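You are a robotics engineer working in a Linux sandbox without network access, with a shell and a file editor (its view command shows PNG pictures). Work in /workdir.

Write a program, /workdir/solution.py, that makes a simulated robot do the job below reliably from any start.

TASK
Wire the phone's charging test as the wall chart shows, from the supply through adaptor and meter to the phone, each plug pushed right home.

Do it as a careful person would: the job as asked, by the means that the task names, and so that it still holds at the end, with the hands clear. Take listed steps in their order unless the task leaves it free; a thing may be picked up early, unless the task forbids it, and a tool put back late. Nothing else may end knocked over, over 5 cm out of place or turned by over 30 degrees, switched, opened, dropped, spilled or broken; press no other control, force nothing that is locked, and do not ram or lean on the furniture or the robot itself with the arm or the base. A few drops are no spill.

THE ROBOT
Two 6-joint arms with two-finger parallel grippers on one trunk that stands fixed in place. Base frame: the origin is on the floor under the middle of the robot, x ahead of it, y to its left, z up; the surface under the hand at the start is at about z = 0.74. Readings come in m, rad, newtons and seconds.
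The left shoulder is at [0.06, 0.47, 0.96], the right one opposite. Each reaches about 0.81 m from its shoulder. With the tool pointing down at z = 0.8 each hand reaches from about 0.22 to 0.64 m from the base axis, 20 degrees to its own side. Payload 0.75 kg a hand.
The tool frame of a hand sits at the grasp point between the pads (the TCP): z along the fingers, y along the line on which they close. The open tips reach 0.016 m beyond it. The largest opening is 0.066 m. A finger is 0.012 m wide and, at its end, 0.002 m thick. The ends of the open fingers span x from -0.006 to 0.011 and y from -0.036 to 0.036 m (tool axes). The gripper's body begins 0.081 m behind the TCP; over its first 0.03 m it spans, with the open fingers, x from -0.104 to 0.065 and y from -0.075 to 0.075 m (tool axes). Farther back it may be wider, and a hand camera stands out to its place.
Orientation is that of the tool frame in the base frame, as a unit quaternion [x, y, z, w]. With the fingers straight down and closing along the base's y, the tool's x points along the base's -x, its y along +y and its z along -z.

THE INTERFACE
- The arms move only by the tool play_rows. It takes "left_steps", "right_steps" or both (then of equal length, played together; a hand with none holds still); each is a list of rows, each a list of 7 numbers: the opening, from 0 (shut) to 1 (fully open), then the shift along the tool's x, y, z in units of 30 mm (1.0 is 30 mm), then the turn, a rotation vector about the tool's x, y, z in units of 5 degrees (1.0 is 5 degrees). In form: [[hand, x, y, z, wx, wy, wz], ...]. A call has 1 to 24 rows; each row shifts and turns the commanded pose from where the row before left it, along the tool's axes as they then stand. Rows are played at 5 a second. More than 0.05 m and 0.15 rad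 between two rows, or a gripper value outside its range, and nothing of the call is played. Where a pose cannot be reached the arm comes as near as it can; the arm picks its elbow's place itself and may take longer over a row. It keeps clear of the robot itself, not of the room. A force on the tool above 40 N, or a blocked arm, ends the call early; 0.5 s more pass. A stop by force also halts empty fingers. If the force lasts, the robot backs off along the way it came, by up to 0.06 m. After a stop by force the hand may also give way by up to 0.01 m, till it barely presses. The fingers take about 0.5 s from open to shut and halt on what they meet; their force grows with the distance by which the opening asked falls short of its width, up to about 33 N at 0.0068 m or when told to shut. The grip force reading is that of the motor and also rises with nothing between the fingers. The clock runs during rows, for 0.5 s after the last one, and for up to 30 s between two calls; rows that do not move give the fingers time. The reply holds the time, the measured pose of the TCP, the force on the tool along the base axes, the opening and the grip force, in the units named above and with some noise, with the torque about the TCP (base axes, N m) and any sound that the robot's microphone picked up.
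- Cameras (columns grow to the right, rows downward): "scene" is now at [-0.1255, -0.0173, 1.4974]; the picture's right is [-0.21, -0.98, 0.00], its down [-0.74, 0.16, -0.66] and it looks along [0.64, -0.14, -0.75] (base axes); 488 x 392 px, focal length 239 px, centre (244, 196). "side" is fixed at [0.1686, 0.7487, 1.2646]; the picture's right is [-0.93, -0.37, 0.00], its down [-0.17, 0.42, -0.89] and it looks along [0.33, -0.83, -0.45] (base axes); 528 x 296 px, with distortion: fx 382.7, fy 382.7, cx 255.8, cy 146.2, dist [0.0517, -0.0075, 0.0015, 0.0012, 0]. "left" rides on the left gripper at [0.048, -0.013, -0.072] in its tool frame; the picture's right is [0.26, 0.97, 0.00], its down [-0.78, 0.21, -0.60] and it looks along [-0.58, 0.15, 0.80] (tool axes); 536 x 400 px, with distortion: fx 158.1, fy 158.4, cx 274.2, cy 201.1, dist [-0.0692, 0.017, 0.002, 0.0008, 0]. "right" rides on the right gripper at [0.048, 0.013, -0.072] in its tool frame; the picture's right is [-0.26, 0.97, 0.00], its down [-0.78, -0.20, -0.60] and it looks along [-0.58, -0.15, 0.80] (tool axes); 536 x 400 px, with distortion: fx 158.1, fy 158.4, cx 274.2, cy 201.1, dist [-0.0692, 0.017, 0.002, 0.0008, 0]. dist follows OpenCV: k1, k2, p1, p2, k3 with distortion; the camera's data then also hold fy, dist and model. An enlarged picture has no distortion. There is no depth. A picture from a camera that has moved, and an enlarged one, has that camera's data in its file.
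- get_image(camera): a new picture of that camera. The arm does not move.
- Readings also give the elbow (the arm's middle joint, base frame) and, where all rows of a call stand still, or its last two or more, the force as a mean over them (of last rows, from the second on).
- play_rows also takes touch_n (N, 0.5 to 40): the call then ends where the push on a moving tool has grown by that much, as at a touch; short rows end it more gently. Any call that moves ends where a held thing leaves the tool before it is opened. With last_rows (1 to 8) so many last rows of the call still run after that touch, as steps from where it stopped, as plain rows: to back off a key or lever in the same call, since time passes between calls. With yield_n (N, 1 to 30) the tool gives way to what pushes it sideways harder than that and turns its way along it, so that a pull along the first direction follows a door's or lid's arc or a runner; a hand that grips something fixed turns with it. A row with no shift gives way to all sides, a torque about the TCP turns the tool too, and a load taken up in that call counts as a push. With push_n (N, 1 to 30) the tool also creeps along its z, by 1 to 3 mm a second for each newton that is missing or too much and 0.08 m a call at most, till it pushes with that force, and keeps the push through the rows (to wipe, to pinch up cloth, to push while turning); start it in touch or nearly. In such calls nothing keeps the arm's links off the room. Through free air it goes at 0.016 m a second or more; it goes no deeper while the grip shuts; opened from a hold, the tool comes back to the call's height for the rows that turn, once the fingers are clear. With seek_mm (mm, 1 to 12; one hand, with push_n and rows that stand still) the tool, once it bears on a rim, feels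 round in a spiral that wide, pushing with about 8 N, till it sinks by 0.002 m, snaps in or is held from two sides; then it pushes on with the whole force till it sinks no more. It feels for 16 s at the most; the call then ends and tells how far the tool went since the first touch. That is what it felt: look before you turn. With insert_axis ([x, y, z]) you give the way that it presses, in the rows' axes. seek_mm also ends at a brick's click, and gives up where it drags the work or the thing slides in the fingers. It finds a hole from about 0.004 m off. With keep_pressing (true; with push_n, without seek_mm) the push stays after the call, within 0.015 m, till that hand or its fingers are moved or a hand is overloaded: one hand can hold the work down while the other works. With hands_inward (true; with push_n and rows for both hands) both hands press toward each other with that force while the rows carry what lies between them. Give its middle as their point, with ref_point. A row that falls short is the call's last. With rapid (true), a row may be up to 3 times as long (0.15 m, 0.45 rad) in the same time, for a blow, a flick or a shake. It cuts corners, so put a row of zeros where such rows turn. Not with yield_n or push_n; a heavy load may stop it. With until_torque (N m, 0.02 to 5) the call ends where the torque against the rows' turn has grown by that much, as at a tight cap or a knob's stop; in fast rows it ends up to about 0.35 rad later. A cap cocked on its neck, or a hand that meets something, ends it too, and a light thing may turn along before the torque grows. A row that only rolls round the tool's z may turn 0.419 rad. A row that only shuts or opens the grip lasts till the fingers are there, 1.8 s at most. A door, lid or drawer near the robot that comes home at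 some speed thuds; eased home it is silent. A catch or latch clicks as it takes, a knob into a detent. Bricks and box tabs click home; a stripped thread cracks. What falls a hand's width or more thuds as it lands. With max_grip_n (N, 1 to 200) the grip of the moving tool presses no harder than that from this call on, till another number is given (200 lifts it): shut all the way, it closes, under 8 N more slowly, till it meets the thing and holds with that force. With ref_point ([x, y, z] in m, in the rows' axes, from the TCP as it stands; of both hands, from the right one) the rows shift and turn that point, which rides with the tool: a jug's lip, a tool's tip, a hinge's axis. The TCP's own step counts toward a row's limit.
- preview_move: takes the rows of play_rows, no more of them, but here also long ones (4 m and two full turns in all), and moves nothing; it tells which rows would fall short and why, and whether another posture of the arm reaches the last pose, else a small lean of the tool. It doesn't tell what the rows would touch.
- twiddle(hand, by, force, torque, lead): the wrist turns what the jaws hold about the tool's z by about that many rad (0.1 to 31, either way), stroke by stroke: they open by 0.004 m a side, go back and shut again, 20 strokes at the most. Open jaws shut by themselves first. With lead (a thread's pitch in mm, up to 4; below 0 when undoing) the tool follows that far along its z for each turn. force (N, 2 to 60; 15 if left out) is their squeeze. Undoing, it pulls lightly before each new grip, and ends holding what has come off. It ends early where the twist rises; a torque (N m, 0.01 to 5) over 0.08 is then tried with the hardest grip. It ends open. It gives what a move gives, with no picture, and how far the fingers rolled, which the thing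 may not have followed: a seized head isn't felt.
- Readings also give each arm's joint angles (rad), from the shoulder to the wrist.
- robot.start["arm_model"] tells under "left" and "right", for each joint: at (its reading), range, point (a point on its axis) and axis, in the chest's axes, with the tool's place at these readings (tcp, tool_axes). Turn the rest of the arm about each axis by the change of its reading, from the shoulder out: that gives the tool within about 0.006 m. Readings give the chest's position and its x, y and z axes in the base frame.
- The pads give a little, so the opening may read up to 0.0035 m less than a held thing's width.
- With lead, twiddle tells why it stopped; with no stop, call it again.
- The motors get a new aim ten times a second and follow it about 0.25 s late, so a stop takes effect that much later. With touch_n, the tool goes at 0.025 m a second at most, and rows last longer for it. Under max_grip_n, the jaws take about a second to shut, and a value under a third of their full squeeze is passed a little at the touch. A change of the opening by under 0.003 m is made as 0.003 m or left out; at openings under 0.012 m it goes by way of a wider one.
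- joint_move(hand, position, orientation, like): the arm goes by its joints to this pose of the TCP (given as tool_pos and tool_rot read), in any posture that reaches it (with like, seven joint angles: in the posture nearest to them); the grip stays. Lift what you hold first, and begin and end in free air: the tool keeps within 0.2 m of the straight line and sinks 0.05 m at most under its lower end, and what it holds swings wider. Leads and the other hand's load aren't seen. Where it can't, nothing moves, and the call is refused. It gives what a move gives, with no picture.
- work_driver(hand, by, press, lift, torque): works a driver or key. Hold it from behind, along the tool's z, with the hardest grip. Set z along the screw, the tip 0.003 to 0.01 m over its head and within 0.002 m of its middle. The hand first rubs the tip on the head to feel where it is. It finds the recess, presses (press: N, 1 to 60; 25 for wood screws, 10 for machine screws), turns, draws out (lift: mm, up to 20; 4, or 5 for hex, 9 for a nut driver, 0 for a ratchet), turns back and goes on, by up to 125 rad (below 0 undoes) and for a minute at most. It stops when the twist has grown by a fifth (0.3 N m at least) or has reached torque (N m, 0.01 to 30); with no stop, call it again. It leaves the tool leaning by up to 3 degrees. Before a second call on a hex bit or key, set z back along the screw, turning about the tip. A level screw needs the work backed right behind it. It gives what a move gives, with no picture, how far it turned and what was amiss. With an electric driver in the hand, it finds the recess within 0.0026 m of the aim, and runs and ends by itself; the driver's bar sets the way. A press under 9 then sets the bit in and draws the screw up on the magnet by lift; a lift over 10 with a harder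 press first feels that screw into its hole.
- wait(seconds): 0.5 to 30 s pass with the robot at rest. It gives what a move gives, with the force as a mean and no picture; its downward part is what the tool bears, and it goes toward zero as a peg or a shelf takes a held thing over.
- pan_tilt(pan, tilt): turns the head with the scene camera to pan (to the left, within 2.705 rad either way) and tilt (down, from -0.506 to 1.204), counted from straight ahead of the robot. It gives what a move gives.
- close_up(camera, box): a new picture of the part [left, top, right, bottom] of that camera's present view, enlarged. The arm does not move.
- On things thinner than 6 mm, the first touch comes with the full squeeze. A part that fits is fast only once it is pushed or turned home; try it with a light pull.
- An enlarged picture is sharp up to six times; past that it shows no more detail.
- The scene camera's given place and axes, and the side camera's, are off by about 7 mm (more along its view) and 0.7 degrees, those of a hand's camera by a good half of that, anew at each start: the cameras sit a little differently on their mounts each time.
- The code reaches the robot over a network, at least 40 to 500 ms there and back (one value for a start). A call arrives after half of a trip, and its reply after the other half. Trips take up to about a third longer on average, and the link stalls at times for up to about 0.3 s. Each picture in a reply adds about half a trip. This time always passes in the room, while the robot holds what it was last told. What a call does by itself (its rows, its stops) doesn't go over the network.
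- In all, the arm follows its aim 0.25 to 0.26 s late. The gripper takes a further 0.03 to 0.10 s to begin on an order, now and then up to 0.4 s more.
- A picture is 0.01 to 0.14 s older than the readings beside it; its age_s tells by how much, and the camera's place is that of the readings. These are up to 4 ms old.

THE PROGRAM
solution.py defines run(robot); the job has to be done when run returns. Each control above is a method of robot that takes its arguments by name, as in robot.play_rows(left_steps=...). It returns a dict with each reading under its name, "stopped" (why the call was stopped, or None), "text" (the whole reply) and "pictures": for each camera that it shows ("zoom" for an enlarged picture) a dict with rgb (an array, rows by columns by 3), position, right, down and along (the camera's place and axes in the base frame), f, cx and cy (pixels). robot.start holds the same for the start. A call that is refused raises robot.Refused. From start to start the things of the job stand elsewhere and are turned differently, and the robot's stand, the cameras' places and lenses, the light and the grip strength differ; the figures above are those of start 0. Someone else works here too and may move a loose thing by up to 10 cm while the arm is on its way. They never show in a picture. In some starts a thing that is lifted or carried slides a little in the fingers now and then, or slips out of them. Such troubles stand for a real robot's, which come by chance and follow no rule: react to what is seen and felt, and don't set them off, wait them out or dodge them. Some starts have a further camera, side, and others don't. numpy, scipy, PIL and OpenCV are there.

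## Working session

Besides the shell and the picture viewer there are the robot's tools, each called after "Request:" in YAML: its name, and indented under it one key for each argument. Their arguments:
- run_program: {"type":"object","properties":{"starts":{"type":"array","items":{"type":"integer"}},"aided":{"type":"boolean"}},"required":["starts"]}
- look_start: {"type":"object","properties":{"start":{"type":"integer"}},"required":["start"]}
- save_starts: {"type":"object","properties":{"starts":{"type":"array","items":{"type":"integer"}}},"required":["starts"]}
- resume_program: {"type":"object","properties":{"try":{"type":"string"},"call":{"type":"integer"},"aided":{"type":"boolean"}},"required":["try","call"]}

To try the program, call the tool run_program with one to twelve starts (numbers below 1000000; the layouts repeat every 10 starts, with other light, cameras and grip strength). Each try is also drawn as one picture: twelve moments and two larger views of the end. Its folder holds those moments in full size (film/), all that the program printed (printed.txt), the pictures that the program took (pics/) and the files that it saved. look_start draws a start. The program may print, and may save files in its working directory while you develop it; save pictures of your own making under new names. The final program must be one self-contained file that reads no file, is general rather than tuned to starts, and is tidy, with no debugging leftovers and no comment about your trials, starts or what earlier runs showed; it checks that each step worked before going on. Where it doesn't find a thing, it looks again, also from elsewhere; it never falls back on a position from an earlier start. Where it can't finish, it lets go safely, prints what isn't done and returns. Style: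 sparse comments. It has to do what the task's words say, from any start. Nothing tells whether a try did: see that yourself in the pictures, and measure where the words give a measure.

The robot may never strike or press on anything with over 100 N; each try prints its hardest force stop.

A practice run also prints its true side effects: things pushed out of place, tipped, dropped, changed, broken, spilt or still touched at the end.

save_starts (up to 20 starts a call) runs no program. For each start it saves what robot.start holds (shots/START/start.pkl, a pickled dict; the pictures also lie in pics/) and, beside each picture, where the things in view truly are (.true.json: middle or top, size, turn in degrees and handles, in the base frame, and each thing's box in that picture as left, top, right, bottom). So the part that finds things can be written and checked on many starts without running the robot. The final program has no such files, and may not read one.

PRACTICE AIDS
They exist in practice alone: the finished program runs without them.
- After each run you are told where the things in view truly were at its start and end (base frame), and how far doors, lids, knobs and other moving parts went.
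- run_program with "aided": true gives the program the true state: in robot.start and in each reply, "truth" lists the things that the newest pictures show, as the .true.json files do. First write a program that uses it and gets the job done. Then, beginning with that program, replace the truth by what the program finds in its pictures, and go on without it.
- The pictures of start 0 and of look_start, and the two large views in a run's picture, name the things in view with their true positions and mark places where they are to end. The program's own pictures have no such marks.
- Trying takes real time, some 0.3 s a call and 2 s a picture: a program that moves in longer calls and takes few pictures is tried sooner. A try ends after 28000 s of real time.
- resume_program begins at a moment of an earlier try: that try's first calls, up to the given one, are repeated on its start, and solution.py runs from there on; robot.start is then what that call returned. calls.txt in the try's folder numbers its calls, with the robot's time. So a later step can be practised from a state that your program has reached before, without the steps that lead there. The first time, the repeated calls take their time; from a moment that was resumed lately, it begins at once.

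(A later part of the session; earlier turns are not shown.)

```bash
cd /workdir; cat dev/p7_job.py
```

```text
# ---------------------------------------------------------------- the job

WIRING = [("black", TEST, "supply", "-"), ("black", TEST, "adaptor", "-"),
          ("red", TEST, "supply", "+"), ("red", TEST, "adaptor", "+"),
          ("white", WIDE, "adaptor", "OUT"), ("white", NARROW, "meter", "IN"),
          ("green", WIDE, "meter", "OUT"), ("green", NARROW, "phone", "IN")]
ROUNDS = (10, 18)
DECK_FRONT, DECK_TOP = 0.18, 0.83
HAND = np.array([(x, y, z) for x in np.linspace(-0.104, 0.065, 12) for y in np.linspace(-0.075, 0.075, 9)
                 for z in (-0.081, -0.111)] + [(0.05, y, z) for y in (-0.04, 0.04) for z in (-0.06, -0.15, -0.2)])
Plan = namedtuple("Plan", "cost hand lying hold first target last")


class Step:
    """One plug and the socket that it belongs in."""

    def __init__(self, colour, plug, device, label):
        self.colour, self.plug, self.device, self.label = colour, plug, device, label
        self.mouth, self.tries = pose(device.sockets[label]), 0
        self.short, self.presses, self.done = None, 0, False

    @property
    def socket(self):
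        return self.device.pose @ self.mouth

    @property
    def seat(self):
        return self.socket @ pose(-self.short * X)

    def __str__(self):
        return "%s %s into %s %s" % (self.colour, self.plug, self.device.name, self.label)


class Job:
    def __init__(self, robot):
        self.robot = robot
        self.hands = [Hand(robot, "left"), Hand(robot, "right")]
        self.scene = Camera(robot, "scene")
        self.devices = {device.name: device for device in make_devices()}
        self.steps = [Step(colour, plug, self.devices[name], label) for colour, plug, name, label in WIRING]
        self.table, self.tried = None, []

    # ---- getting ready

    def get_ready(self):
        for pan, tilt in ((0.0, 0.8), (0.12, 0.9), (-0.12, 0.7), (0.0, 0.95)):
            try:
                for hand in self.hands:
                    hand.jump(hand.rest)
                self.survey(pan, tilt)
                for hand in self.hands:
                    hand.calibrate()
                return True
            except Setback as setback:
                note("SETBACK", setback)  #dbg
                print(setback)
        return False

    def survey(self, pan, tilt):
        """Finds the devices with the head camera, and levels that camera by the adaptor."""
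        self.robot.pan_tilt(pan=pan, tilt=tilt)
        wide = View(self.robot.get_image(camera="scene")["pictures"]["scene"])
        self.scene.mount = wide.pose
        grid = plane(np.arange(0.3, 0.8, 0.004), np.arange(-0.6, 0.6, 0.004), TABLE + 0.05)
        blue = cv2.blur(sample(paint_share(wide, "blue"), wide.pixels(carry(inv(wide.pose), grid))), (38, 30))
        row = pose(grid[blue >= 0.97 * blue.max()].mean(0) - (0.035, 0, 0.05))
        doubt = spread((20, 12, 0), (0, 0, 4))
        for name, aside in (("adaptor", 0), ("meter", -0.194), ("supply", 0.19), ("phone", -0.358)):
            device, guess = self.devices[name], row @ pose(aside * Y)
            view = self.scene.zoom(carry(guess, (0.04, 0, 0.05)), 0.19)
            loose = np.hstack([doubt, spread((4, 4, 6), 0.5, inv(guess) @ view.pose) * (name == "adaptor")])
            fit = find_device(view, device, guess, loose, 8, (10, 8, 6, 4, 3, 2, 1.5))
            sketch(name, view, fit, (view.pose @ fit.pose)[:3, 3], guess[:3, 3])  #dbg
            if fit.support()[0] < 0.35:
                raise Setback("the %s is not found" % name)
            device.pose = levelled(view.pose @ fit.pose, TABLE)
            if name == "adaptor":
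                self.scene.mount = device.pose @ inv(fit.pose)
                row, doubt = device.pose, spread((6, 8, 1), (0.2, 0.2, 1))

    # ---- finding plugs

    def obstacles(self):
        """Frame and corners of the deck, the devices and the plugs that are in."""
        return ([(np.eye(4), (0.05, -0.7, 0.7), (DECK_FRONT, 0.7, DECK_TOP))]
                + [(device.pose, device.low, device.high) for device in self.devices.values()]
                + [(step.socket, (-0.035, -0.006, -0.003), (0, 0.006, 0.003)) for step in self.steps if step.done])

    def overview(self, views, y, reach):
        for view, (frame, low, high) in product(views, self.obstacles()):
            view.hide(carry(inv(view.pose) @ frame, list(product(*zip(low, high)))), 0.005)
        return Overview(views, (0.39, y, TABLE + 4 * MM), (0.2, reach))

    def lead(self, colour):
        return [step for step in self.steps if step.colour == colour]

    def lead_middle(self, colour):
        return np.mean([carry(step.socket, -0.085 * X) for step in self.lead(colour)], 0)

    def spot(self, step, table, depth=1):
        """The poses of the loose plugs that suit this step; their height may be off by depth (mm)."""
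        lead = self.lead(step.colour)
        loose = [other.plug for other in lead if other.short is None or other is step]
        doubt, plugs = spread((3, 2, depth), (3, 3, 8), GRIP_POINT), []
        for middle in table.matches(lead[-1].plug, step.colour)[:4]:
            view = table.view_at(middle[:3, 3])
            fits = {kind: find_plug(view, step.colour, kind, inv(view.pose) @ either_way(middle, kind)[0], doubt, ROLLS)
                    for kind in set(loose)}
            fit, supports = fits[step.plug], [fit.support()[0] for fit in fits.values()]
            sketch("spot", view, fit, table.scores[:4], max(supports), (view.pose @ fit.pose)[:3, 3], heading(view.pose @ fit.pose) / DEG)  #dbg
            if max(supports) > 0.66 and all(apart(middle, other) > 0.015 for other, _, _ in plugs):
                place = levelled(view.pose @ fit.pose, TABLE + step.plug.height / 2)
                plugs.append((middle, fit.support()[0] - np.mean(supports), place))
            if len(plugs) == len(loose):
                break
        least = max(suits for _, suits, _ in plugs) if len(plugs) == len(loose) else 0
        return [place for _, suits, place in plugs if suits >= least]

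    def look_over(self, step, *asides):
        y = self.lead_middle(step.colour)[1]
        views = [self.scene.zoom(np.array([0.385, y + aside, TABLE]), 0.21) for aside in asides]
        self.table = self.overview(views, y, max(asides) + 0.2)

    def find(self, step):
        """Looks in the head's overview, then farther to the sides, then with a hand from above."""
        found = self.spot(step, self.table)
        picture(self, step, found)  #dbg
        if not found:
            self.look_over(step, -0.38, -0.12, 0.12, 0.38)
            found = self.spot(step, self.table)
        if found:
            return found
        y = self.lead_middle(step.colour)[1] + (0, 0.1, -0.1)[step.tries % 3]
        hand = self.hands[int(y < 0)]
        try:
            hand.stand_over(0.36, y, -15 * DEG)
            view = hand.camera.hide_fingers(hand.camera.zoom(np.array([0.36, y, TABLE]), 0.9))
            return self.spot(step, self.overview([view], y, 0.25), 6)
        finally:
            hand.jump(hand.rest)

    def hindrance(self, step, place):
        """The colour of another lead that lies where the fingers would close on this plug, or None."""
        area, colour = max((self.table.beside(step.plug, place, other.colour), other.colour)
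                           for other in self.steps if other.colour != step.colour)
        note("beside", colour, area)  #dbg
        return colour if area > 30 else None

    def cord_pieces(self, colour, near):
        """Pieces of a lead's cord that lie in the open, those nearest to a point first."""
        pieces = [either_way(levelled(middle, TABLE + CORD.height / 2), CORD)[0] for middle in self.table.matches(CORD, colour)
                  if all(apart(middle, step.socket) > 0.1 for step in self.lead(colour) if step.done)]
        return sorted(pieces, key=lambda piece: np.linalg.norm(carry(piece, -CORD.length / 2 * X) - near))

    def free_places(self, step):
        """Bare places on the mat, before the lead's two sockets, at which to lay its plug."""
        middle, places = self.lead_middle(step.colour), self.table.places + 0.015 * X
        bare = cv2.blur(self.table.paint("mat"), (30, 44))
        worth = bare - np.sum(((places - middle)[..., :2] / (0.12, 0.25)) ** 2, -1)
        peaks = np.argwhere(worth >= cv2.dilate(worth, np.ones((9, 9), np.uint8)))
        best = [places[i, j] for i, j in sorted(peaks, key=lambda k: -worth[tuple(k)])[:2]] + [middle, middle - 0.03 * X]
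        return [pose((x, y, TABLE + step.plug.height / 2), step.socket[:3, :3]) for x, y, _ in best]

    def check(self, step):
        """Measures how far the step's plug is short of home. One that seems a hair short is to be pressed once more."""
        view = self.scene.zoom(carry(step.socket, 0.01 * Z), 0.16)
        step.device.plugs[step.label] = step.plug
        device = find_device(view, step.device, step.device.pose, spread(1.5, 0.2, step.mouth), 2)
        socket = device.pose @ step.mouth
        doubt = spread((1.5, 0.4, 0.3), (4 if step.plug is TEST else 1, 0.7, 0.7))
        fit = max((Fit([view], Seated(step.plug), socket @ pose(x * X), doubt, (4, 3, 2, 1.5))
                   for x in np.arange(MM, 2 * MM - step.plug.pin, -2 * MM)), key=lambda fit: fit.merit)
        middle = view.pixels(carry(fit.pose, np.outer(np.linspace(-0.9, -0.1, 9) * step.plug.length, X)))
        painted = sample(paint_share(view, step.colour), middle).mean()
        sketch("seated", view, fit, painted, (inv(socket) @ fit.pose)[:3, 3] / MM, device.support())  #dbg
        if fit.support()[0] + painted > 1.25:
            step.short = -(inv(socket) @ fit.pose)[0, 3]
            step.done = step.short < (1.8 if step.presses else 1.1) * MM
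        else:
            step.short, step.presses, step.done = None, 0, False
            del step.device.plugs[step.label]

    # ---- planning

    def clearance(self, tool, gap=0.03):
        points, gaps = carry(tool, np.vstack([HAND] + Fingers(gap).bodies)), []
        for frame, low, high in self.obstacles():
            local = carry(inv(frame), points)
            gaps.append(np.maximum(low - local, local - high).max(1).min())
        return min(gaps)

    @staticmethod
    def strain(arm, q):
        """Grows near the stretched arm, the straight wrist and the joints' limits."""
        margin = np.minimum(q - arm.limits[:, 0], arm.limits[:, 1] - q)[[1, 3, 4, 5]]
        return 4 * max(0, 1.1 - q[2]) ** 2 + 20 * max(0, 0.4 - abs(q[4])) ** 2 + 5 * np.sum(np.maximum(0, 0.6 - margin) ** 2)

    def onward(self, hand, first, tool):
        """Cost and posture for each way of going on from posture first to this pose of the tool."""
        ways = []
        for last in hand.postures(hand.reading(tool)):
            a, b, c = (hand.forward(q)[0] for q in (first, (first + last) / 2, last))
            detour = np.linalg.norm([rotvec(inv(a) @ b), rotvec(inv(b) @ c), rotvec(inv(a) @ c)], axis=1) @ (1, 1, -1)
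            if first[4] * last[4] > 0 and abs(last[4]) > 0.12 and detour < 0.8:
                ways.append((self.strain(hand, last) + 0.15 * abs(first[3] - last[3]) + 0.03 * abs(last[3]), last))
        return ways

    def best_plan(self, plug, moves, holds, margin=0.0):
        """The best way of making one of the moves (cost, from, to) and going on by a margin, or None."""
        options = [(hold.cost + cost + apart(lying, target), hold, lying, target) for hold in holds for cost, lying, target in moves]
        best = None
        for cost, hold, lying, target in sorted(options, key=lambda option: option[0]):
            if best and best.cost < cost:
                break
            grasp, end = lying @ inv(hold.taken), target @ inv(hold.held)
            if self.clearance(grasp, hold.opening(plug)) < 5 * MM or self.clearance(end, 0.02) < 3 * MM:
                continue
            for hand in self.hands:
                for first in hand.postures(hand.reading(grasp)):
                    for more, last in self.onward(hand, first, target @ pose(margin * X) @ inv(hold.held)):
                        total = cost + 0.5 * self.strain(hand, first) + more
                        if abs(first[4]) > 0.12 and (not best or total < best.cost):
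                            best = Plan(total, hand, lying, hold, first, target, last)
        return best

    def room_behind(self, plan):
        """How far the plug can be drawn backward from where it lies."""
        for back in (0.035, 0.025, 0.015):
            tool = plan.lying @ pose(-back * X) @ inv(plan.hold.held)
            if self.clearance(tool) > 0.015 and plan.hand.solve(plan.hand.reading(tool), plan.first) is not None:
                return back
        return 0.0

    def wariness(self, place):
        """A cost for taking hold where that has been tried before."""
        return sum(apart(place, other) < 0.015 for other in self.tried)

    def has_slack(self, colour, piece, target):
        """Whether a piece of cord can go to target without pulling at the lead's plugs that are in."""
        ends = [step.socket @ pose(-0.035 * X) for step in self.lead(colour) if step.done]
        return sum(apart(target, end) for end in ends) < max(0.23, sum(apart(piece, end) for end in ends))

    # ---- making a plug ready to be taken

    def shift(self, colour, thing, moves):
        """Takes a plug or a piece of cord any way that is possible and lays it elsewhere. False if there is no way."""
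        if thing is CORD:
            holds = [Hold(abs(pitch) / 80, pitch, 0, flip) for pitch in (0, 20, -20, 35) for flip in (0, 180)]
            moves = [move for move in moves if self.has_slack(colour, *move[1:])]
        else:
            holds = [Hold(abs(pitch - 25) / 80, pitch, twist, flip) for pitch in (50, 40, 25, 10, -5, -20)
                     for twist in (0, 25, -25, 45, -45) for flip in (0, 180)]
        plan = self.best_plan(thing, [(cost + self.wariness(lying), lying, target) for cost, lying, target in moves], holds)
        if plan:
            hand, off_place = plan.hand, plan.hand.off_place
            self.tried.append(plan.lying)
            note("plan", plan.hand.side, "shift-%s-%s" % (colour, str(thing)[:4]), plan.cost, plan.hold.held[:3, 0], plan.hold.twist / DEG, plan.first, plan.last, plan.lying[:3, 3], heading(plan.lying) / DEG, plan.target[:3, 3], heading(plan.target) / DEG)  #dbg
            try:
                hand.grasp(colour, thing, plan.lying, plan.hold, plan.first)
                hand.lift()
                hand.lay(plan.target @ inv(hand.meant), plan.last)
            finally:
                hand.off_place = off_place
                hand.let_go()
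        return plan is not None

    def clear_away(self, colour, place):
        """Lifts another lead's cord off the plug that lies at place."""
        grip, moves = (place @ GRIP_POINT), []
        for piece, aside in product(self.cord_pieces(colour, grip[:3, 3])[:6], (0.045, -0.045)):
            distance = apart(piece @ GRIP_POINT, grip)
            if distance < 0.075:
                moves.append((20 * distance + (aside * (inv(piece) @ grip)[1, 3] > 0), piece, piece @ pose(aside * Y)))
        return self.shift(colour, CORD, moves)

    def tow(self, step, place):
        """Takes the plug that lies at place by its cord to a free place, and turns it as far as can be done."""
        cord, moves = self.table.trace(place @ pose(-(step.plug.length + 0.008) * X), step.colour, 18), []
        pieces = [piece for piece in self.cord_pieces(step.colour, cord[2])
                  if np.linalg.norm(cord - carry(piece, -CORD.length / 2 * X), axis=1).min() < 5 * MM]
        for piece, free, share in product(pieces[:8:2], self.free_places(step)[::2], (1, 0.5, 0)):
            turn = heading(inv(place) @ free)
            target = pose(free[:3, 3], rot(share * turn * Z)) @ pose(-place[:3, 3]) @ piece
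            moves.append((10 * apart(piece, place) + (1 - share) * abs(turn), piece, target))
        return self.shift(step.colour, CORD, moves)

    def lay_out(self, step, found):
        """Lays an awkwardly lying plug straight."""
        moves = [(0.3 * rank, place, free) for place in found for rank, free in enumerate(self.free_places(step))]
        if not (self.shift(step.colour, step.plug, moves) or any(self.tow(step, place) for place in found)):
            raise Setback("there is no way to take the plug")

    def free_up(self, step, place):
        """After every other miss at this place: takes away the cord that lies over the plug, or the plug by its own cord."""
        misses = self.wariness(place)
        if misses % 2 == 0:
            return False
        self.tried.append(place)
        colour = self.hindrance(step, place)
        if colour and misses % 4 == 1 and self.clear_away(colour, place):
            return True
        return (colour or misses > 1) and self.tow(step, place)

    def gather(self, step):
        """Draws the outlying part of a lead, whose plug is not in sight, to the middle."""
        middle = self.lead_middle(step.colour)
        moves = [(-apart(piece, pose(middle)), piece, shifted(piece, np.clip(middle - piece[:3, 3], -0.08, 0.08) * (1, 1, 0)))
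                 for piece in self.cord_pieces(step.colour, middle)[-8:]]
        if not self.shift(step.colour, CORD, moves):
            raise Setback("the plug is not found")

    # ---- plugging in

    def put_back(self, hand, step):
        """Lays a plug that has not gone in down on the mat."""
        hand.go(hand.pose @ hand.held @ pose(-(step.plug.pin + 0.01) * X) @ inv(hand.held), pace=0.004)
        for place in self.free_places(step):
            tool = place @ inv(hand.meant)
            for _, posture in self.onward(hand, hand.q, tool):
                if self.clearance(tool) > 5 * MM:
                    return hand.lay(tool, posture)
        x, _, z = carry(hand.truly, PAD)
        hand.lay(shifted(hand.truly, (min(step.socket[0, 3] - 0.08 - x, 0), 0, TABLE + 6 * MM - z)), hand.q)

    def insert(self, step, plan, seated):
        hand = plan.hand
        note("plan", hand.side, "%.0f/%.0f" % (np.arcsin(plan.hold.held[2, 0]) / DEG, plan.hold.twist / DEG), plan.cost, plan.first, plan.last)  #dbg

        def check_room():
            if self.clearance(step.socket @ inv(hand.held), hand.gap) < 0 or hand.held[2, 0] < np.sin(10 * DEG):
                raise Setback("the plug has shifted too far in the fingers")

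        try:
            self.tried.append(plan.lying)
            hand.grasp(step.colour, step.plug, plan.lying, plan.hold, plan.first)
            self.tried.pop()
            if seated:
                if not hand.press_in(step) and step.presses > 1:
                    raise Setback("the plug is jammed")
            else:
                hand.lift(self.room_behind(plan))
                hand.bring(step, plan.last, check_room)
                hand.plug_in(check_room)
        except Setback:
            if hand.holding:
                self.put_back(hand, step)
            raise
        finally:
            hand.let_go()

    def connect(self, step):
        """Puts the step's plug in, or does something that brings this nearer."""
        best = (40, 35, 45)[(step.tries - 1) % 3]
        holds = [Hold(abs(pitch - best) / 40, pitch, twist) for twist in (0, 15, -15, 30, -30) for pitch in range(25, 55, 5)]
        self.look_over(step, -0.14, 0.14)
        if step.short is not None and self.wariness(step.seat) < 3:
            step.presses += 1
            plan = self.best_plan(step.plug, [(0, step.seat, step.socket)], holds[:6], 0.012)
            if not plan:
                self.tried.append(step.seat)
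                raise Setback("there is no way to press the plug")
            return self.insert(step, plan, True)
        found = self.find(step)
        if not found:
            return self.gather(step)
        if self.free_up(step, min(found, key=self.wariness)):
            return
        leftmost = max(place[1, 3] for place in found)
        moves = [(6 * (leftmost - place[1, 3]) + self.wariness(place) + bool(self.hindrance(step, place)), place, step.socket)
                 for place in found]
        plan = self.best_plan(step.plug, moves, holds, 0.012)
        return self.insert(step, plan, False) if plan else self.lay_out(step, found)

    def next_step(self, tries):
        """The first step that is open. At the end, and after a plug has popped, all plugs are looked over first."""
        if self.robot.popped or all(step.done or step.tries >= tries for step in self.steps):
            note("===== check")  #dbg
            self.robot.popped = False
            for step in self.steps:
                if step.done:
                    self.check(step)
        return next((step for step in self.steps if not step.done and step.tries < tries), None)

    def wire(self):
        for tries in ROUNDS:
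            for step in iter(partial(self.next_step, tries), None):
                step.tries += 1
                note("=====", step.colour, step.plug.kind, step.device.name, step.label)  #dbg
                try:
                    self.connect(step)
                except Setback as setback:
                    note("SETBACK", setback)  #dbg
                    print("%s: %s" % (step, setback))
                self.check(step)
            if all(step.done for step in self.steps):
                break


def run(robot):
    robot = watch(robot)  #dbg
    job = Job(Link(robot))
    if job.get_ready():
        job.wire()
    left = [str(step) for step in job.steps if not step.done]
    print("Not done: " + "; ".join(left) if left else "All eight plugs are home.")
```

```bash
cd /workdir; cat dev/p4_arm.py dev/p5_see.py
```

```text
# ---------------------------------------------------------------- the arms

class Setback(Exception):
    """A step has not worked."""


class Link:
    """Passes calls on to the robot and notes the sounds of plugs that snap in or pop out."""

    def __init__(self, robot):
        self.robot, self.start, self.snapped, self.popped = robot, robot.start, False, False

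    def __getattr__(self, name):
        def call(**arguments):
            try:
                reply = getattr(self.robot, name)(**arguments)
            except self.robot.Refused as refusal:
                raise Setback("%s is refused: %s" % (name, refusal))
            for sound in re.findall("snap|pop", " ".join(re.findall("heard.*", reply["text"]))):
                self.snapped, self.popped = sound == "snap", self.popped or sound == "pop"
            return reply
        return call


def tool_axes(pitch, yaw=0.0):
    """Fingers down, then leaning forward by pitch and turned by yaw."""
    return rot(yaw * Z) @ rot(-pitch * Y) @ np.diag([-1.0, 1.0, -1.0])


def shifted(T, shift):
    return pose(T[:3, 3] + shift, T[:3, :3])


class Arm:
    """Moves in joint space and allows for the sag and the friction of each joint."""

    JOINTS = [0, 1, 3, 4, 5, 6]
    FRICTION = np.array([3.2, 15.5, 8, 3, 4, 4]) / 1000
    STIFFNESS = np.array([80, 240, 280, 45, 70, 30.0])
    FULL = 0.066

    def __init__(self, robot, side):
        self.robot, self.side, self.sign = robot, side, 1 if side == "left" else -1
        model, chest = robot.start["arm_model"][side], np.array(robot.start["chest position"])
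        self.zero, self.limits = np.array(model["at"])[self.JOINTS], np.array(model["range"])[self.JOINTS]
        self.points, self.axes = np.array(model["point"])[self.JOINTS] + chest, unit(np.array(model["axis"])[self.JOINTS])
        self.tool = pose(model["tcp"] + chest, Rotation.from_matrix(np.array(model["tool_axes"]).T).as_matrix())
        self.sag = np.array([0, -16, -5, 0, 0, 0]) / 1000
        self.q = self.aim = np.array(robot.start[side + "_joint angles"])[self.JOINTS]
        self.command, self.way = self.forward(self.q)[0], np.zeros(6)
        self.opening = self.gap = robot.start[side + "_opening"]
        self.rest = self.solve(pose((0.25, 0.55 * self.sign, 1.1), tool_axes(0)), (-0.4, -0.5, 2, 0, 1.6, -0.4))
        self.force, self.stop = np.zeros(3), None

    def forward(self, q):
        """Tool pose and Jacobian."""
        R, p, points, axes = np.eye(3), np.zeros(3), [], []
        for turn, axis, point in zip(rot(self.axes * (q - self.zero)[:, None]), self.axes, self.points):
            points.append(R @ point + p)
            axes.append(R @ axis)
            R, p = R @ turn, p + R @ (point - turn @ point)
        T = pose(p, R) @ self.tool
        return T, np.vstack([np.cross(axes, T[:3, 3] - points).T, np.transpose(axes)])

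    def solve(self, goal, q, strict=True):
        """Joint angles near q for a tool pose; None if it is out of reach."""
        q = np.array(q, float)
        for _ in range(60):
            T, J = self.forward(q)
            miss = np.r_[goal[:3, 3] - T[:3, 3], rotvec(goal @ inv(T))]
            if np.abs(miss).max() < 2e-6:
                return q
            step = np.linalg.solve(J.T @ J + 1e-6 * np.eye(6), J.T @ miss)
            q = np.clip(q + step * min(1, 0.4 / np.abs(step).max()), *(self.limits + (0.03, -0.03)).T)
        return None if strict and np.abs(miss).max() > 5e-4 else q

    def postures(self, goal):
        """The joint angles for a tool pose with the wrist bent either way."""
        wrist = goal[:3, 3] - 0.2 * goal[:3, 2] - self.points[1]
        if np.linalg.norm(wrist) > 0.602:
            return []
        turn = -self.sign * np.arctan2(wrist[1], wrist[0])
        for seed in ((turn, 0.5, 1.7, 0, 1, 0), (turn, 0.5, 1.7, 0, -0.5, 0), (turn, 0.5, 1.7, 0, 1, 2),
                     (turn, 0.5, 1.7, 0, 1, -2)):
            q = self.solve(goal, seed)
            if q is not None:
                other = q.copy()
                other[[3, 5]] -= np.pi * np.where(q[[3, 5]] > 0, 1, -1)
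                other[4] = -q[4]
                return [k for k in (q, self.solve(goal, other)) if k is not None]
        return []

    @property
    def pose(self):
        return self.forward(self.q)[0]

    def take(self, reply, expected=None):
        """Takes in the readings; False after a stop. The encoders are coarse: within a step, `expected` is believed."""
        q = np.array(reply[self.side + "_joint angles"])[self.JOINTS]
        if reply["stopped"]:
            self.stop = Setback("the %s arm is stopped: %s" % (self.side, reply["stopped"]))
            axes = Rotation.from_quat(reply[self.side + "_tool_rot"]).as_matrix()
            self.command, self.way, expected = pose(reply[self.side + "_tool_pos"], axes), np.zeros(6), None
        self.q = q if expected is None else np.clip(expected, q - 0.0011, q + 0.0011)
        self.aim = self.solve(self.command, self.q, strict=False)
        self.gap, self.force = reply[self.side + "_opening"], np.array(reply[self.side + "_wrist_force"])
        record(self, reply, q, expected)  #dbg
        return not reply["stopped"]

    def jump(self, q):
        """The robot's own joint move, which also makes the commanded pose known again."""
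        goal = self.forward(q)[0]
        reply = self.robot.joint_move(hand=self.side, position=goal[:3, 3].tolist(), like=np.insert(q, 2, 0).tolist(),
                                      orientation=Rotation.from_matrix(goal[:3, :3]).as_quat().tolist())
        self.command, self.way = goal, np.zeros(6)
        if not self.take(reply):
            raise self.stop

    def play(self, aims, expected=None):
        """Sends joint aims as rows. Returns whether they ran through."""
        poses, last = [], self.aim
        for aim in aims:
            step = step_of(inv(self.forward(last)[0]) @ self.forward(aim)[0])
            count = int(max(np.linalg.norm(step[:3]) / 0.04, np.linalg.norm(step[3:]) / 0.12)) + 1
            poses += [self.forward(last + (aim - last) * (k + 1) / count)[0] for k in range(count)]
            last = aim
        for first in range(0, len(poses), 24):
            rows, command = [], self.command
            for T in poses[first:first + 24]:
                step = step_of(inv(command) @ T)
                rows.append([min(self.opening / self.FULL, 1.0), *(step[:3] / 0.03).tolist(), *(step[3:] / (5 * DEG)).tolist()])
                command = T
            reply = self.robot.play_rows(**{self.side + "_steps": rows})
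            self.command = command
            if not self.take(reply, expected):
                return False
        return True

    def follow(self, postures, pace=0.025):
        """Goes through the postures, `pace` m a row, and eases into the last."""
        aims, q, way = [], self.q, self.way
        for number, goal in enumerate(postures, 1):
            change = goal - q
            way = np.where(np.abs(change) > 0.0003, np.sign(change), way)
            length = np.linalg.norm(self.forward(goal)[0][:3, 3] - self.forward(q)[0][:3, 3])
            count = int(max(length / pace, np.abs(change).max() / (5 * pace))) + 1
            shares = np.arange(1, count + 1) / count
            if number == len(postures) and length > 3 * MM:
                shares = np.sin(np.pi / 2 * np.arange(1, count + 3) / (count + 2.6)) / np.sin(np.pi / 2 * (count + 2) / (count + 2.6))
            aims += [q + change * share + self.sag + way * self.FRICTION for share in shares]
            q = goal
        if not self.play(aims, q):
            raise self.stop
        self.way = way
        if np.abs(self.q - q).max() < 0.1:
            self.sag = np.clip(self.aim - self.q - way * self.FRICTION, -0.08, 0.08)

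    def posture_for(self, goal, near=None):
        q = self.solve(goal, self.q if near is None else near)
        if q is None:
            raise Setback("out of the %s hand's reach" % self.side)
        return q

    def line(self, *goals):
        """Postures along straight lines through the goals."""
        postures, T, q = [], self.pose, self.q
        for goal in goals:
            shift, turn = goal[:3, 3] - T[:3, 3], rotvec(goal @ inv(T))
            count = int(np.linalg.norm(shift) / 0.03) + 1
            for share in np.arange(1, count + 1) / count:
                q = self.posture_for(pose(T[:3, 3] + share * shift, rot(share * turn) @ T[:3, :3]), q)
                postures.append(q)
            T = goal
        return postures

    def sweep(self, q, *places):
        """Postures that take the tool by way of these places to posture q, the wrist's joints turning evenly."""
        corners = np.array([self.pose[:3, 3], *places, self.forward(q)[0][:3, 3]])
        along = np.r_[0, np.cumsum(np.linalg.norm(np.diff(corners, axis=0), axis=1) + 1e-6)]
        count = int(max(along[-1] / 0.03, np.abs(q - self.q).max() / 0.15)) + 1
        postures = []
        for share in np.arange(1, count + 1) / count:
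            place = [np.interp(share * along[-1], along, column) for column in corners.T]
            posture = self.q + (q - self.q) * share
            for _ in range(8):
                T, J = self.forward(posture)
                posture[:3] += np.linalg.solve(J[:3, :3].T @ J[:3, :3] + 1e-4 * np.eye(3), J[:3, :3].T @ (place - T[:3, 3]))
            postures.append(posture)
        return postures

    def go(self, *goals, pace=0.02):
        self.follow(self.line(*goals), pace)

    def arrive(self, goal, direction, pace=0.006):
        """Reaches goal with every joint last moving as it does when the tool goes on in this direction."""
        q = self.posture_for(goal)
        rate = np.linalg.solve(self.forward(q)[1], np.r_[direction, 0, 0, 0])
        way = np.sign(rate)
        if np.all(way * (q - self.q) > np.where(way == self.way, 0, 2 * self.FRICTION)):
            self.follow([q], pace)
        else:
            self.follow([q - way * np.maximum(np.abs(rate) * 8 * MM, 1.5 * self.FRICTION), q], pace)

    def pressing(self, goal, force, point, way):
        """The joint aims with which the tool, at goal, presses with a force (base axes) at a point of the tool."""
        q = self.posture_for(goal)
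        torques = self.forward(q)[1].T @ np.r_[force, np.cross(goal[:3, :3] @ point, force)]
        return q + self.sag + way * self.FRICTION + torques / self.STIFFNESS

    def ease_to(self, *aims, rows=3):
        stops = [self.aim, *aims]
        return self.play([a + (b - a) * (k + 1) / rows for a, b in zip(stops, aims) for k in range(rows)])

    def relax(self, way=0):
        """Takes the pressure off, but for what the joints' friction holds against this way of theirs."""
        self.ease_to(self.q + self.sag + 0.7 * way * self.FRICTION)
        self.way = np.zeros(6)

    def settle(self, *goals):
        """Goes down through the goals until something holds the tool up, and takes the pressure off."""
        sag = self.sag
        for goal in goals:
            self.go(goal, pace=0.006)
            note("settle", (self.pose[2, 3] - goal[2, 3]) / MM, self.force)  #dbg
            if self.pose[2, 3] > goal[2, 3] + 1.5 * MM:
                break
        self.sag = sag
        self.relax()

    def grip(self, opening):
        self.opening = opening
        for _ in range(3):
            if self.play([self.aim] * 4, self.q):
                break


# ---------------------------------------------------------------- looking

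PAINTS = {"mat": [MAT, (115, 66, 22), (62, 35, 12)], "black": [(45, 44, 40), (30, 25, 20)],
          "red": [(176, 48, 36), (100, 24, 16)], "white": [(215, 215, 215), (135, 130, 125)],
          "green": [(50, 140, 70), (34, 100, 56), (16, 50, 22)], "blue": [(55, 100, 180), BLUE],
          "yellow": [(220, 185, 30), YELLOW], "bench": [(67, 120, 92)]}
HUES = np.array([[0.2, 0.2, 0.2], [1, -1, 0], [0, 1, -1]], np.float32)


def paint_share(view, *paints):
    """For each pixel, how surely it has one of these colours; the mat sets the white balance."""
    if not view.likeness:
        hues, mat = view.tone @ HUES.T, tone(MAT) @ HUES.T
        on_mat = np.all(np.abs(hues - mat) < (0.6, 0.22, 0.4), -1)
        if on_mat.mean() > 0.03:
            hues = hues + (mat - np.percentile(hues[on_mat], 50, axis=0)).astype(np.float32)
        view.likeness = {name: sum(np.exp(-np.sum((hues - tone(shade) @ HUES.T) ** 2, -1) / 0.1) for shade in shades)
                         for name, shades in PAINTS.items()}
    return sum(view.likeness[paint] for paint in paints) / (sum(view.likeness.values()) + 1e-3) * (view.hidden == 0)


class Camera:
    def __init__(self, robot, name, arm=None):
        self.robot, self.name, self.arm = robot, name, arm
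        self.wide = View(robot.start["pictures"][name])
        self.mount = inv(arm.pose) @ self.wide.pose if arm else self.wide.pose

    @property
    def pose(self):
        return self.arm.pose @ self.mount if self.arm else self.mount

    def zoom(self, point, half):
        """An enlarged view round a point; `half` is the tangent of half its width."""
        size = self.wide.size
        extent = np.minimum(half * self.wide.f[0] * size / size[0], size / 2)
        middle = np.clip(self.wide.pixels(carry(inv(self.pose), point)), extent, size - extent)
        reply = self.robot.close_up(camera=self.name, box=np.r_[middle - extent, middle + extent].tolist())
        view = View(reply["pictures"]["zoom"])
        view.pose = self.pose
        return view

    def hide_fingers(self, view):
        for body in Fingers(self.arm.gap).bodies:
            view.hide(carry(inv(self.mount), body), 0.006)
        return view


class Overview:
    """The table from above, pieced together from pictures."""

    CELL = 1.4 * MM

    def __init__(self, views, middle, reach):
        self.views = views
        self.places = plane(*(m + np.arange(-r, r, self.CELL) for m, r in zip(middle, reach)), middle[2])
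        self.pixels = [view.pixels(carry(inv(view.pose), self.places)) for view in views]
        inward = [view.sees(uv, 1) * np.minimum(uv, view.size - uv).min(-1) for view, uv in zip(views, self.pixels)]
        self.source, self.seen = np.argmax(inward, 0), np.max(inward, 0) > 0

    def paint(self, *paints):
        shares = [sample(paint_share(view, *paints), uv) for view, uv in zip(self.views, self.pixels)]
        return (np.choose(self.source, shares) * self.seen).astype(np.float32)

    def view_at(self, place):
        return self.views[self.source.flat[np.linalg.norm(self.places - place, axis=-1).argmin()]]

    def matches(self, thing, colour):
        """Level poses of the middle of anything that has this shape and colour, the best first."""
        span, yaws = np.arange(-32, 33) * self.CELL, np.arange(-180, 180, 12) * DEG
        own, bare = (partial(cv2.filter2D, self.paint(paint), -1) for paint in (colour, "mat"))
        scores = [thing.match(*np.moveaxis(plane(span, span, 0) @ rot(yaw * Z), -1, 0)[:2], own, bare) for yaw in yaws]
        best, turn = np.max(scores, 0), yaws[np.argmax(scores, 0)]
        peaks = np.argwhere((best >= cv2.dilate(best, np.ones((thing.spacing,) * 2, np.uint8))) & (best > thing.least_match))
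        self.scores = sorted([best[tuple(k)] for k in peaks])[::-1]  #dbg
        return [pose(self.places[i, j], rot(turn[i, j] * Z)) for i, j in sorted(peaks, key=lambda k: -best[tuple(k)])]

    def trace(self, place, colour, count):
        """Points along a cord, 5 mm apart, going backward from place."""
        share, points = cv2.GaussianBlur(self.paint(colour), (0, 0), 1.2), []

        def fitness(turn):
            ahead = carry(place @ pose(axes=rot(turn * Z)), np.outer(np.arange(2, 15) * -MM, X))
            return sample(share, ((ahead - self.places[0, 0]) / self.CELL)[:, 1::-1]).mean() - 0.3 * turn ** 2

        for _ in range(count):
            place = place @ pose(axes=rot(max(np.arange(-24, 25, 3) * DEG, key=fitness) * Z)) @ pose(-5 * MM * X)
            points.append(place[:3, 3])
        return np.array(points)

    def beside(self, plug, place, colour):
        """The area (square mm) of this colour where the fingers would close on a plug."""
        x, y, _ = np.moveaxis(np.abs(carry(inv(place), self.places) + 12.5 * MM * X), -1, 0)
        return self.paint(colour)[(x < 10 * MM) & (y < plug.width / 2 + 10 * MM)].sum() * (self.CELL / MM) ** 2


def either_way(middle, plug):
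    return [middle @ turn @ pose(plug.length / 2 * X) for turn in (np.eye(4), HALF_TURN)]


def find_plug(view, colour, plug, guess, doubt, turns):
    """Fits the plug's outline to its colour, then all its edges to the picture, from each of the turns (degrees)."""
    blot = copy.copy(view)
    blot.tone = np.dstack([cv2.GaussianBlur(paint_share(view, colour), (0, 0), 1.0).astype(np.float32)] * 3)
    fits, doubt = [], block_diag(doubt, plug.size_doubt)
    for turn in turns:
        start = guess @ GRIP_POINT @ pose(axes=rot(np.multiply(turn, DEG))) @ inv(GRIP_POINT)
        rough = search([blot], Blot(plug), start, doubt, 2, (20, 12, 8, 5, 3))
        fits += [Fit([view], plug, rough.pose, doubt, reaches) for reaches in (COARSE, COARSE[2:])]
        best = max(fits, key=lambda fit: fit.merit)
        if best.support()[0] > 0.84:
            break
    return best


def find_device(view, device, guess, doubt, tries=5, reaches=(6, 4, 3, 2, 1.5)):
    return search([view], device, inv(view.pose) @ guess, doubt, tries, reaches)


def apart(a, b):
    return np.linalg.norm(a[:3, 3] - b[:3, 3])


def heading(T):
    return np.arctan2(T[1, 0], T[0, 0])


def levelled(T, height):
    return pose((T[0, 3], T[1, 3], height), rot(heading(T) * Z))
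```

```bash
cd /workdir; cat dev/p1_geom.py dev/p2_fit.py
```

```text
"""Wires the charging test: supply -> adaptor -> meter -> phone."""
import copy
import re
from collections import namedtuple
from functools import partial
from itertools import product

import cv2
import numpy as np
from scipy.linalg import block_diag
from scipy.spatial import ConvexHull
from scipy.spatial.transform import Rotation

MM = 0.001
DEG = np.pi / 180
X, Y, Z = np.eye(3)


# ---------------------------------------------------------------- poses

def rot(vector):
    return Rotation.from_rotvec(vector).as_matrix()


def rotvec(matrix):
    return Rotation.from_matrix(matrix[:3, :3]).as_rotvec()


def pose(place=(0, 0, 0), axes=np.eye(3)):
    T = np.eye(4)
    T[:3, :3], T[:3, 3] = axes, place
    return T


def inv(T):
    return pose(-T[:3, :3].T @ T[:3, 3], T[:3, :3].T)


def carry(T, points):
    return np.asarray(points) @ T[:3, :3].T + T[:3, 3]


def nudge(step):
    return pose(step[:3], rot(step[3:]))


def rolled(angle):
    return pose(axes=rot(angle * X))


def step_of(T):
    return np.r_[T[:3, 3], rotvec(T)]


def unit(v):
    return v / np.maximum(np.linalg.norm(v, axis=-1, keepdims=True), 1e-12)


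def plane(xs, ys, z):
    return np.stack(np.meshgrid(xs, ys, [z], indexing="ij"), -1)[:, :, 0]


def spread(mm, deg, frame=np.eye(4)):
    """Square root of the covariance of a pose that may shift along and turn about the axes of frame."""
    R, p = frame[:3, :3], frame[:3, 3]
    adjoint = np.block([[R, np.cross(p, R.T).T], [np.zeros((3, 3)), R]])
    return adjoint * np.r_[np.ones(3) * mm * MM, np.ones(3) * deg * DEG]


# ---------------------------------------------------------------- pictures

def tone(rgb):
    return np.log(np.asarray(rgb, np.float32) + 12)


class View:
    def __init__(self, picture):
        self.rgb = np.ascontiguousarray(picture["rgb"])
        self.size = np.array(self.rgb.shape[1::-1])
        self.f = np.array([picture["f"], picture.get("fy", picture["f"])])
        self.centre = np.array([picture["cx"], picture["cy"]]) - 0.5
        self.dist = np.array(picture.get("dist", np.zeros(5)), float)
        axes = np.array([picture[k] for k in ("right", "down", "along")]).T
        self.pose = pose(picture["position"], Rotation.from_matrix(axes).as_matrix())
        self.tone = tone(cv2.GaussianBlur(self.rgb.astype(np.float32), (0, 0), 0.7))
        self.hidden, self.likeness = np.zeros(self.rgb.shape[:2], np.uint8), None

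    def pixels(self, points):
        """Points in the camera's frame -> pixels."""
        points = np.asarray(points)
        xy = np.clip(points[..., :2] / np.maximum(points[..., 2:], 1e-3), -8, 8)
        if self.dist.any():
            k1, k2, p1, p2, k3 = self.dist
            x, y = xy[..., 0], xy[..., 1]
            r2 = x * x + y * y
            k = 1 + r2 * (k1 + r2 * (k2 + r2 * k3))
            xy = np.stack([x * k + 2 * p1 * x * y + p2 * (r2 + 2 * x * x),
                           y * k + p1 * (r2 + 2 * y * y) + 2 * p2 * x * y], -1)
        return xy * self.f + self.centre

    def sees(self, uv, margin=3):
        inside = np.all((uv >= margin) & (uv <= self.size - 1 - margin), axis=-1)
        at = np.clip(np.round(uv).astype(int), 0, self.size - 1)
        return inside & (self.hidden[at[..., 1], at[..., 0]] == 0)

    def hide(self, points, margin):
        """Marks what lies behind a convex body, given by its corners in the camera's frame."""
        hull = cv2.convexHull(np.round(self.pixels(points)).astype(np.int32))
        cv2.fillConvexPoly(self.hidden, hull, 1)
        cv2.polylines(self.hidden, [hull], True, 1, max(1, int(2 * margin * self.f[0])))


def sample(image, uv):
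    flat = np.asarray(uv, np.float32).reshape(-1, 2)
    rows = -(-len(flat) // 1024)
    grid = np.resize(flat, (rows, 1024, 2))
    out = cv2.remap(image, grid, None, cv2.INTER_LINEAR, borderMode=cv2.BORDER_REPLICATE)
    return out.reshape(rows * 1024, -1)[:len(flat)].reshape(np.shape(uv)[:-1] + image.shape[2:])


# ---------------------------------------------------------------- fitting outlines to pictures

COARSE = (12, 8, 5, 3, 2, 1.5)


class Edges:
    """Points on outlines. Going across one (along `across`) the tone changes by `first`,
    and `width` farther on by `second`; with neither given, any change will do."""

    FIELDS = ("at", "along", "across", "width", "first", "second", "tag")

    def __init__(self, *values):
        self.__dict__.update(zip(self.FIELDS, values))

    def __add__(self, other):
        return Edges(*(np.concatenate([getattr(self, k), getattr(other, k)]) for k in self.FIELDS))

    def __getitem__(self, keep):
        return Edges(*(getattr(self, k)[keep] for k in self.FIELDS))

    def __len__(self):
        return len(self.at)

    def moved(self, T):
        R = T[:3, :3].T
        return Edges(carry(T, self.at), self.along @ R, self.across @ R, self.width, self.first, self.second, self.tag)


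def edges(at, along, across, colours=None, width=0.0, tag=""):
    n = len(at)
    steps = np.zeros((2, 3))
    if colours:
        steps[:len(colours) - 1] = np.diff(tone(colours), axis=0)
    return Edges(at, *(np.broadcast_to(v, (n, 3)) for v in (along, across)), np.full(n, width),
                 np.tile(steps[0], (n, 1)), np.tile(steps[1], (n, 1)), np.full(n, tag, "U12"))


def line(a, b, across, colours=None, width=0.0, tag="", gap=2 * MM):
    a, b = np.array(a, float), np.array(b, float)
    n = max(3, int(np.linalg.norm(b - a) / gap))
    return edges(a + np.outer((np.arange(n) + 0.5) / n, b - a), unit(b - a), across, colours, width, tag)


def circle(centre, radius, colours, width=0.0, tag="", n=28):
    angle = (np.arange(n) + 0.5) * 2 * np.pi / n
    out = np.outer(np.cos(angle), Y) + np.outer(np.sin(angle), Z)
    return edges(centre + radius * out, np.cross(X, out), out, colours, width, tag)


def frame_of(centre, wide, high, colours, width=0.0, tag="", corner=0.6 * MM, gap=2 * MM):
    sides = []
    for out, reach, run, half in ((Y, wide, Z, high), (-Y, wide, Z, high), (Z, high, Y, wide), (-Z, high, Y, wide)):
        middle, end = centre + out * reach / 2, run * (half / 2 - corner)
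        sides.append(line(middle - end, middle + end, out, colours, width, tag, gap))
    return sum(sides[1:], sides[0])


def lay(view, shape):
    """Pixel, picture normal and half band width of each edge point (camera frame)."""
    uv = view.pixels(shape.at)
    run = unit(view.pixels(shape.at + 1e-4 * shape.along) - uv)
    normal = np.stack([run[:, 1], -run[:, 0]], 1)
    scale = np.sum((view.pixels(shape.at + 1e-4 * shape.across) - uv) * normal, 1) / 1e-4
    return uv, normal * np.where(scale < 0, -1, 1)[:, None], np.abs(scale) * shape.width / 2


def likeness(shape, first, second, half):
    """Filter response and its quality (0 to 1) for the tone changes found at the two borders of each edge."""
    banded, blur = shape.second.any(-1)[:, None], np.exp(-half ** 2 / 1.2)[:, None]
    a = (shape.first + blur * shape.second)[:, None]
    b = (banded * (shape.second + blur * shape.first))[:, None]
    expected = np.sqrt(np.sum(a * a + b * b, -1))
    found = np.sqrt(np.sum(first * first, -1) + banded * np.sum(second * second, -1))
    response = np.where(expected > 0, np.sum(a * first + b * second, -1) / np.maximum(expected, 1e-6), found)
    cosine = np.clip(response / np.maximum(found, 1e-6), 0, 1)
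    return response, np.tanh(np.maximum(response, 0) / (0.08 + 0.18 * expected)) * cosine ** 4


def measure(view, shape, reach):
    """Finds each edge point along its normal, within about `reach` pixels."""
    uv, normal, half = lay(view, shape)
    span = int(np.ceil(2.5 * reach)) + 2
    offsets = np.arange(-span, span + 1.0)
    run = np.stack([-normal[:, 1], normal[:, 0]], 1)

    def change(shift):
        at = uv[:, None] + (offsets + shift[:, None])[..., None] * normal[:, None]
        return sum(k * sample(view.tone, at + d * normal[:, None] + s * run[:, None])
                   for d, k in ((-2, -1), (-1, -1), (1, 1), (2, 1)) for s in (-1.3, 0, 1.3)) / 6

    response, quality = likeness(shape, change(-half), change(half), half)
    front = shape.tag == "front"
    if front.any():
        # A plug's front has the plug's even tone on its inner side, which lettering and rims beyond it have not.
        near, far = (sample(view.tone, uv[front, None] + (offsets[:, None] - d) * normal[front, None]) for d in (2.5, 7))
        quality[front] *= np.exp(-np.sum((near - far) ** 2, -1) / 0.3)
    before, here, after = response[:, :-2], response[:, 1:-1], response[:, 2:]
    where = offsets[1:-1] + 0.5 * (before - after) / np.minimum(before - 2 * here + after, -1e-6)
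    peak = (here > before) & (here >= after)
    merit = peak * quality[:, 1:-1] * np.sqrt(np.maximum(here, 0)) * np.exp(-0.5 * np.minimum((where / reach) ** 2, 50))
    best = np.arange(len(uv)), merit.argmax(1)
    found = uv + np.clip(where[best], -span, span)[:, None] * normal
    return found, normal, quality[:, 1:-1][best] * peak[best] * view.sees(found)


class Fit:
    """Pose of a thing in the camera's frame, with the support that it has in the pictures.
    The columns of `doubt` are the ways in which pose and (from the seventh row on) size may be off."""

    def __init__(self, views, thing, start, doubt, reaches=(8, 5, 3, 2, 1.5), seed=None):
        def placed(state, part):
            step = doubt @ state
            return carry(start @ nudge(step[:6]), part.at + thing.stretch(part, step[6:]))

        def misses(state):
            return np.concatenate([np.sum((view.pixels(placed(state, part)) - uv) * normal, 1)
                                   for view, part, uv, normal, _ in found])

        state = np.zeros(doubt.shape[1]) if seed is None else np.array(seed, float)
        for reach in reaches:
            T = start @ nudge((doubt @ state)[:6])
            whole, found = thing.edges(T), []
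            for view in views:
                part = whole[view.sees(view.pixels(placed(state, whole)))]
                if len(part):
                    seen = part.moved(T)
                    seen.at = placed(state, part)
                    found.append((view, part, *measure(view, seen, reach)))
            if not found:
                break
            quality = np.concatenate([f[4] for f in found])
            for _ in range(4):
                miss = misses(state)
                slope = np.stack([misses(state + d) - miss for d in 0.01 * np.eye(len(state))], 1) / 0.01
                weight = quality / (1 + (miss / (0.6 * reach)) ** 2) ** 2 / max(1.0, 0.5 * reach) ** 2
                information = slope.T @ (weight[:, None] * slope) + np.eye(len(state))
                state = state - np.linalg.solve(information, slope.T @ (weight * miss) + state)
        step = doubt @ state
        self.state, self.pose, self.size = state, start @ nudge(step[:6]), step[6:]
        self.drawn = [(f[0], placed(state, f[1])) for f in found]  #dbg
        self.tags = np.concatenate([f[1].tag for f in found]) if found else np.zeros(0, "U12")
        self.agreement = quality * np.exp(-0.5 * (misses(state) / 1.2) ** 2) if found else np.zeros(0)
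        self.score, self.merit = self.agreement.sum() - 0.5 * state @ state, np.sum(self.agreement - 0.4)

    def support(self, tag=None):
        """Mean agreement of the points in view, and how many these are."""
        agreement = self.agreement if tag is None else self.agreement[self.tags == tag]
        return agreement.sum() / max(len(agreement), 1), len(agreement)


def search(views, thing, start, doubt, tries=3, reaches=(6, 4, 3, 2, 1.5)):
    """Fit from the picture shifts at which the shape matches best."""
    view = views[0]
    whole = thing.edges(start)
    part = whole[np.all(np.abs(view.pixels(carry(start, whole.at)) - view.size / 2) < 0.6 * view.size, axis=1)]
    if len(part) < 6:
        return Fit(views, thing, start, doubt, reaches)
    part = part[np.linspace(0, len(part) - 1, min(len(part), 160)).astype(int)]
    uv, normal, half = lay(view, part.moved(start))
    middle = part.at.mean(0)
    slope = np.stack([view.pixels(carry(start @ nudge(0.01 * d[:6]), middle)) for d in doubt.T], 1)
    slope = (slope - view.pixels(carry(start, middle))[:, None]) / 0.01
    scatter = slope @ slope.T + np.eye(2)
    limit = np.minimum(2.6 * np.sqrt(np.diag(scatter)), 150)
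    pitch = max(2.0, limit.max() / 25)
    grid = np.stack(np.meshgrid(*(np.arange(-(k // pitch), k // pitch + 1) * pitch for k in limit)), -1)
    shifts = grid.reshape(-1, 2)
    soft = cv2.GaussianBlur(view.tone, (0, 0), 0.6 * pitch)
    at = uv[:, None] + shifts

    def change(shift):
        return (sample(soft, at + ((shift + pitch)[:, None] * normal)[:, None])
                - sample(soft, at + ((shift - pitch)[:, None] * normal)[:, None]))

    score = np.sum(likeness(part, change(-half), change(half), half / pitch)[1] * view.sees(at), 0)
    score = score * np.exp(-0.02 * np.sum(shifts @ np.linalg.inv(scatter) * shifts, 1))
    score = score.reshape(grid.shape[:2]).astype(np.float32)
    peaks = np.flatnonzero(score >= cv2.dilate(score, np.ones((5, 5), np.uint8)))
    peaks = peaks[np.argsort(-score.ravel()[peaks])[:tries]]
    fits = [Fit(views, thing, start, doubt, reaches, slope.T @ np.linalg.solve(scatter, shifts[k])) for k in peaks]
    return max(fits, key=lambda fit: fit.score)
```

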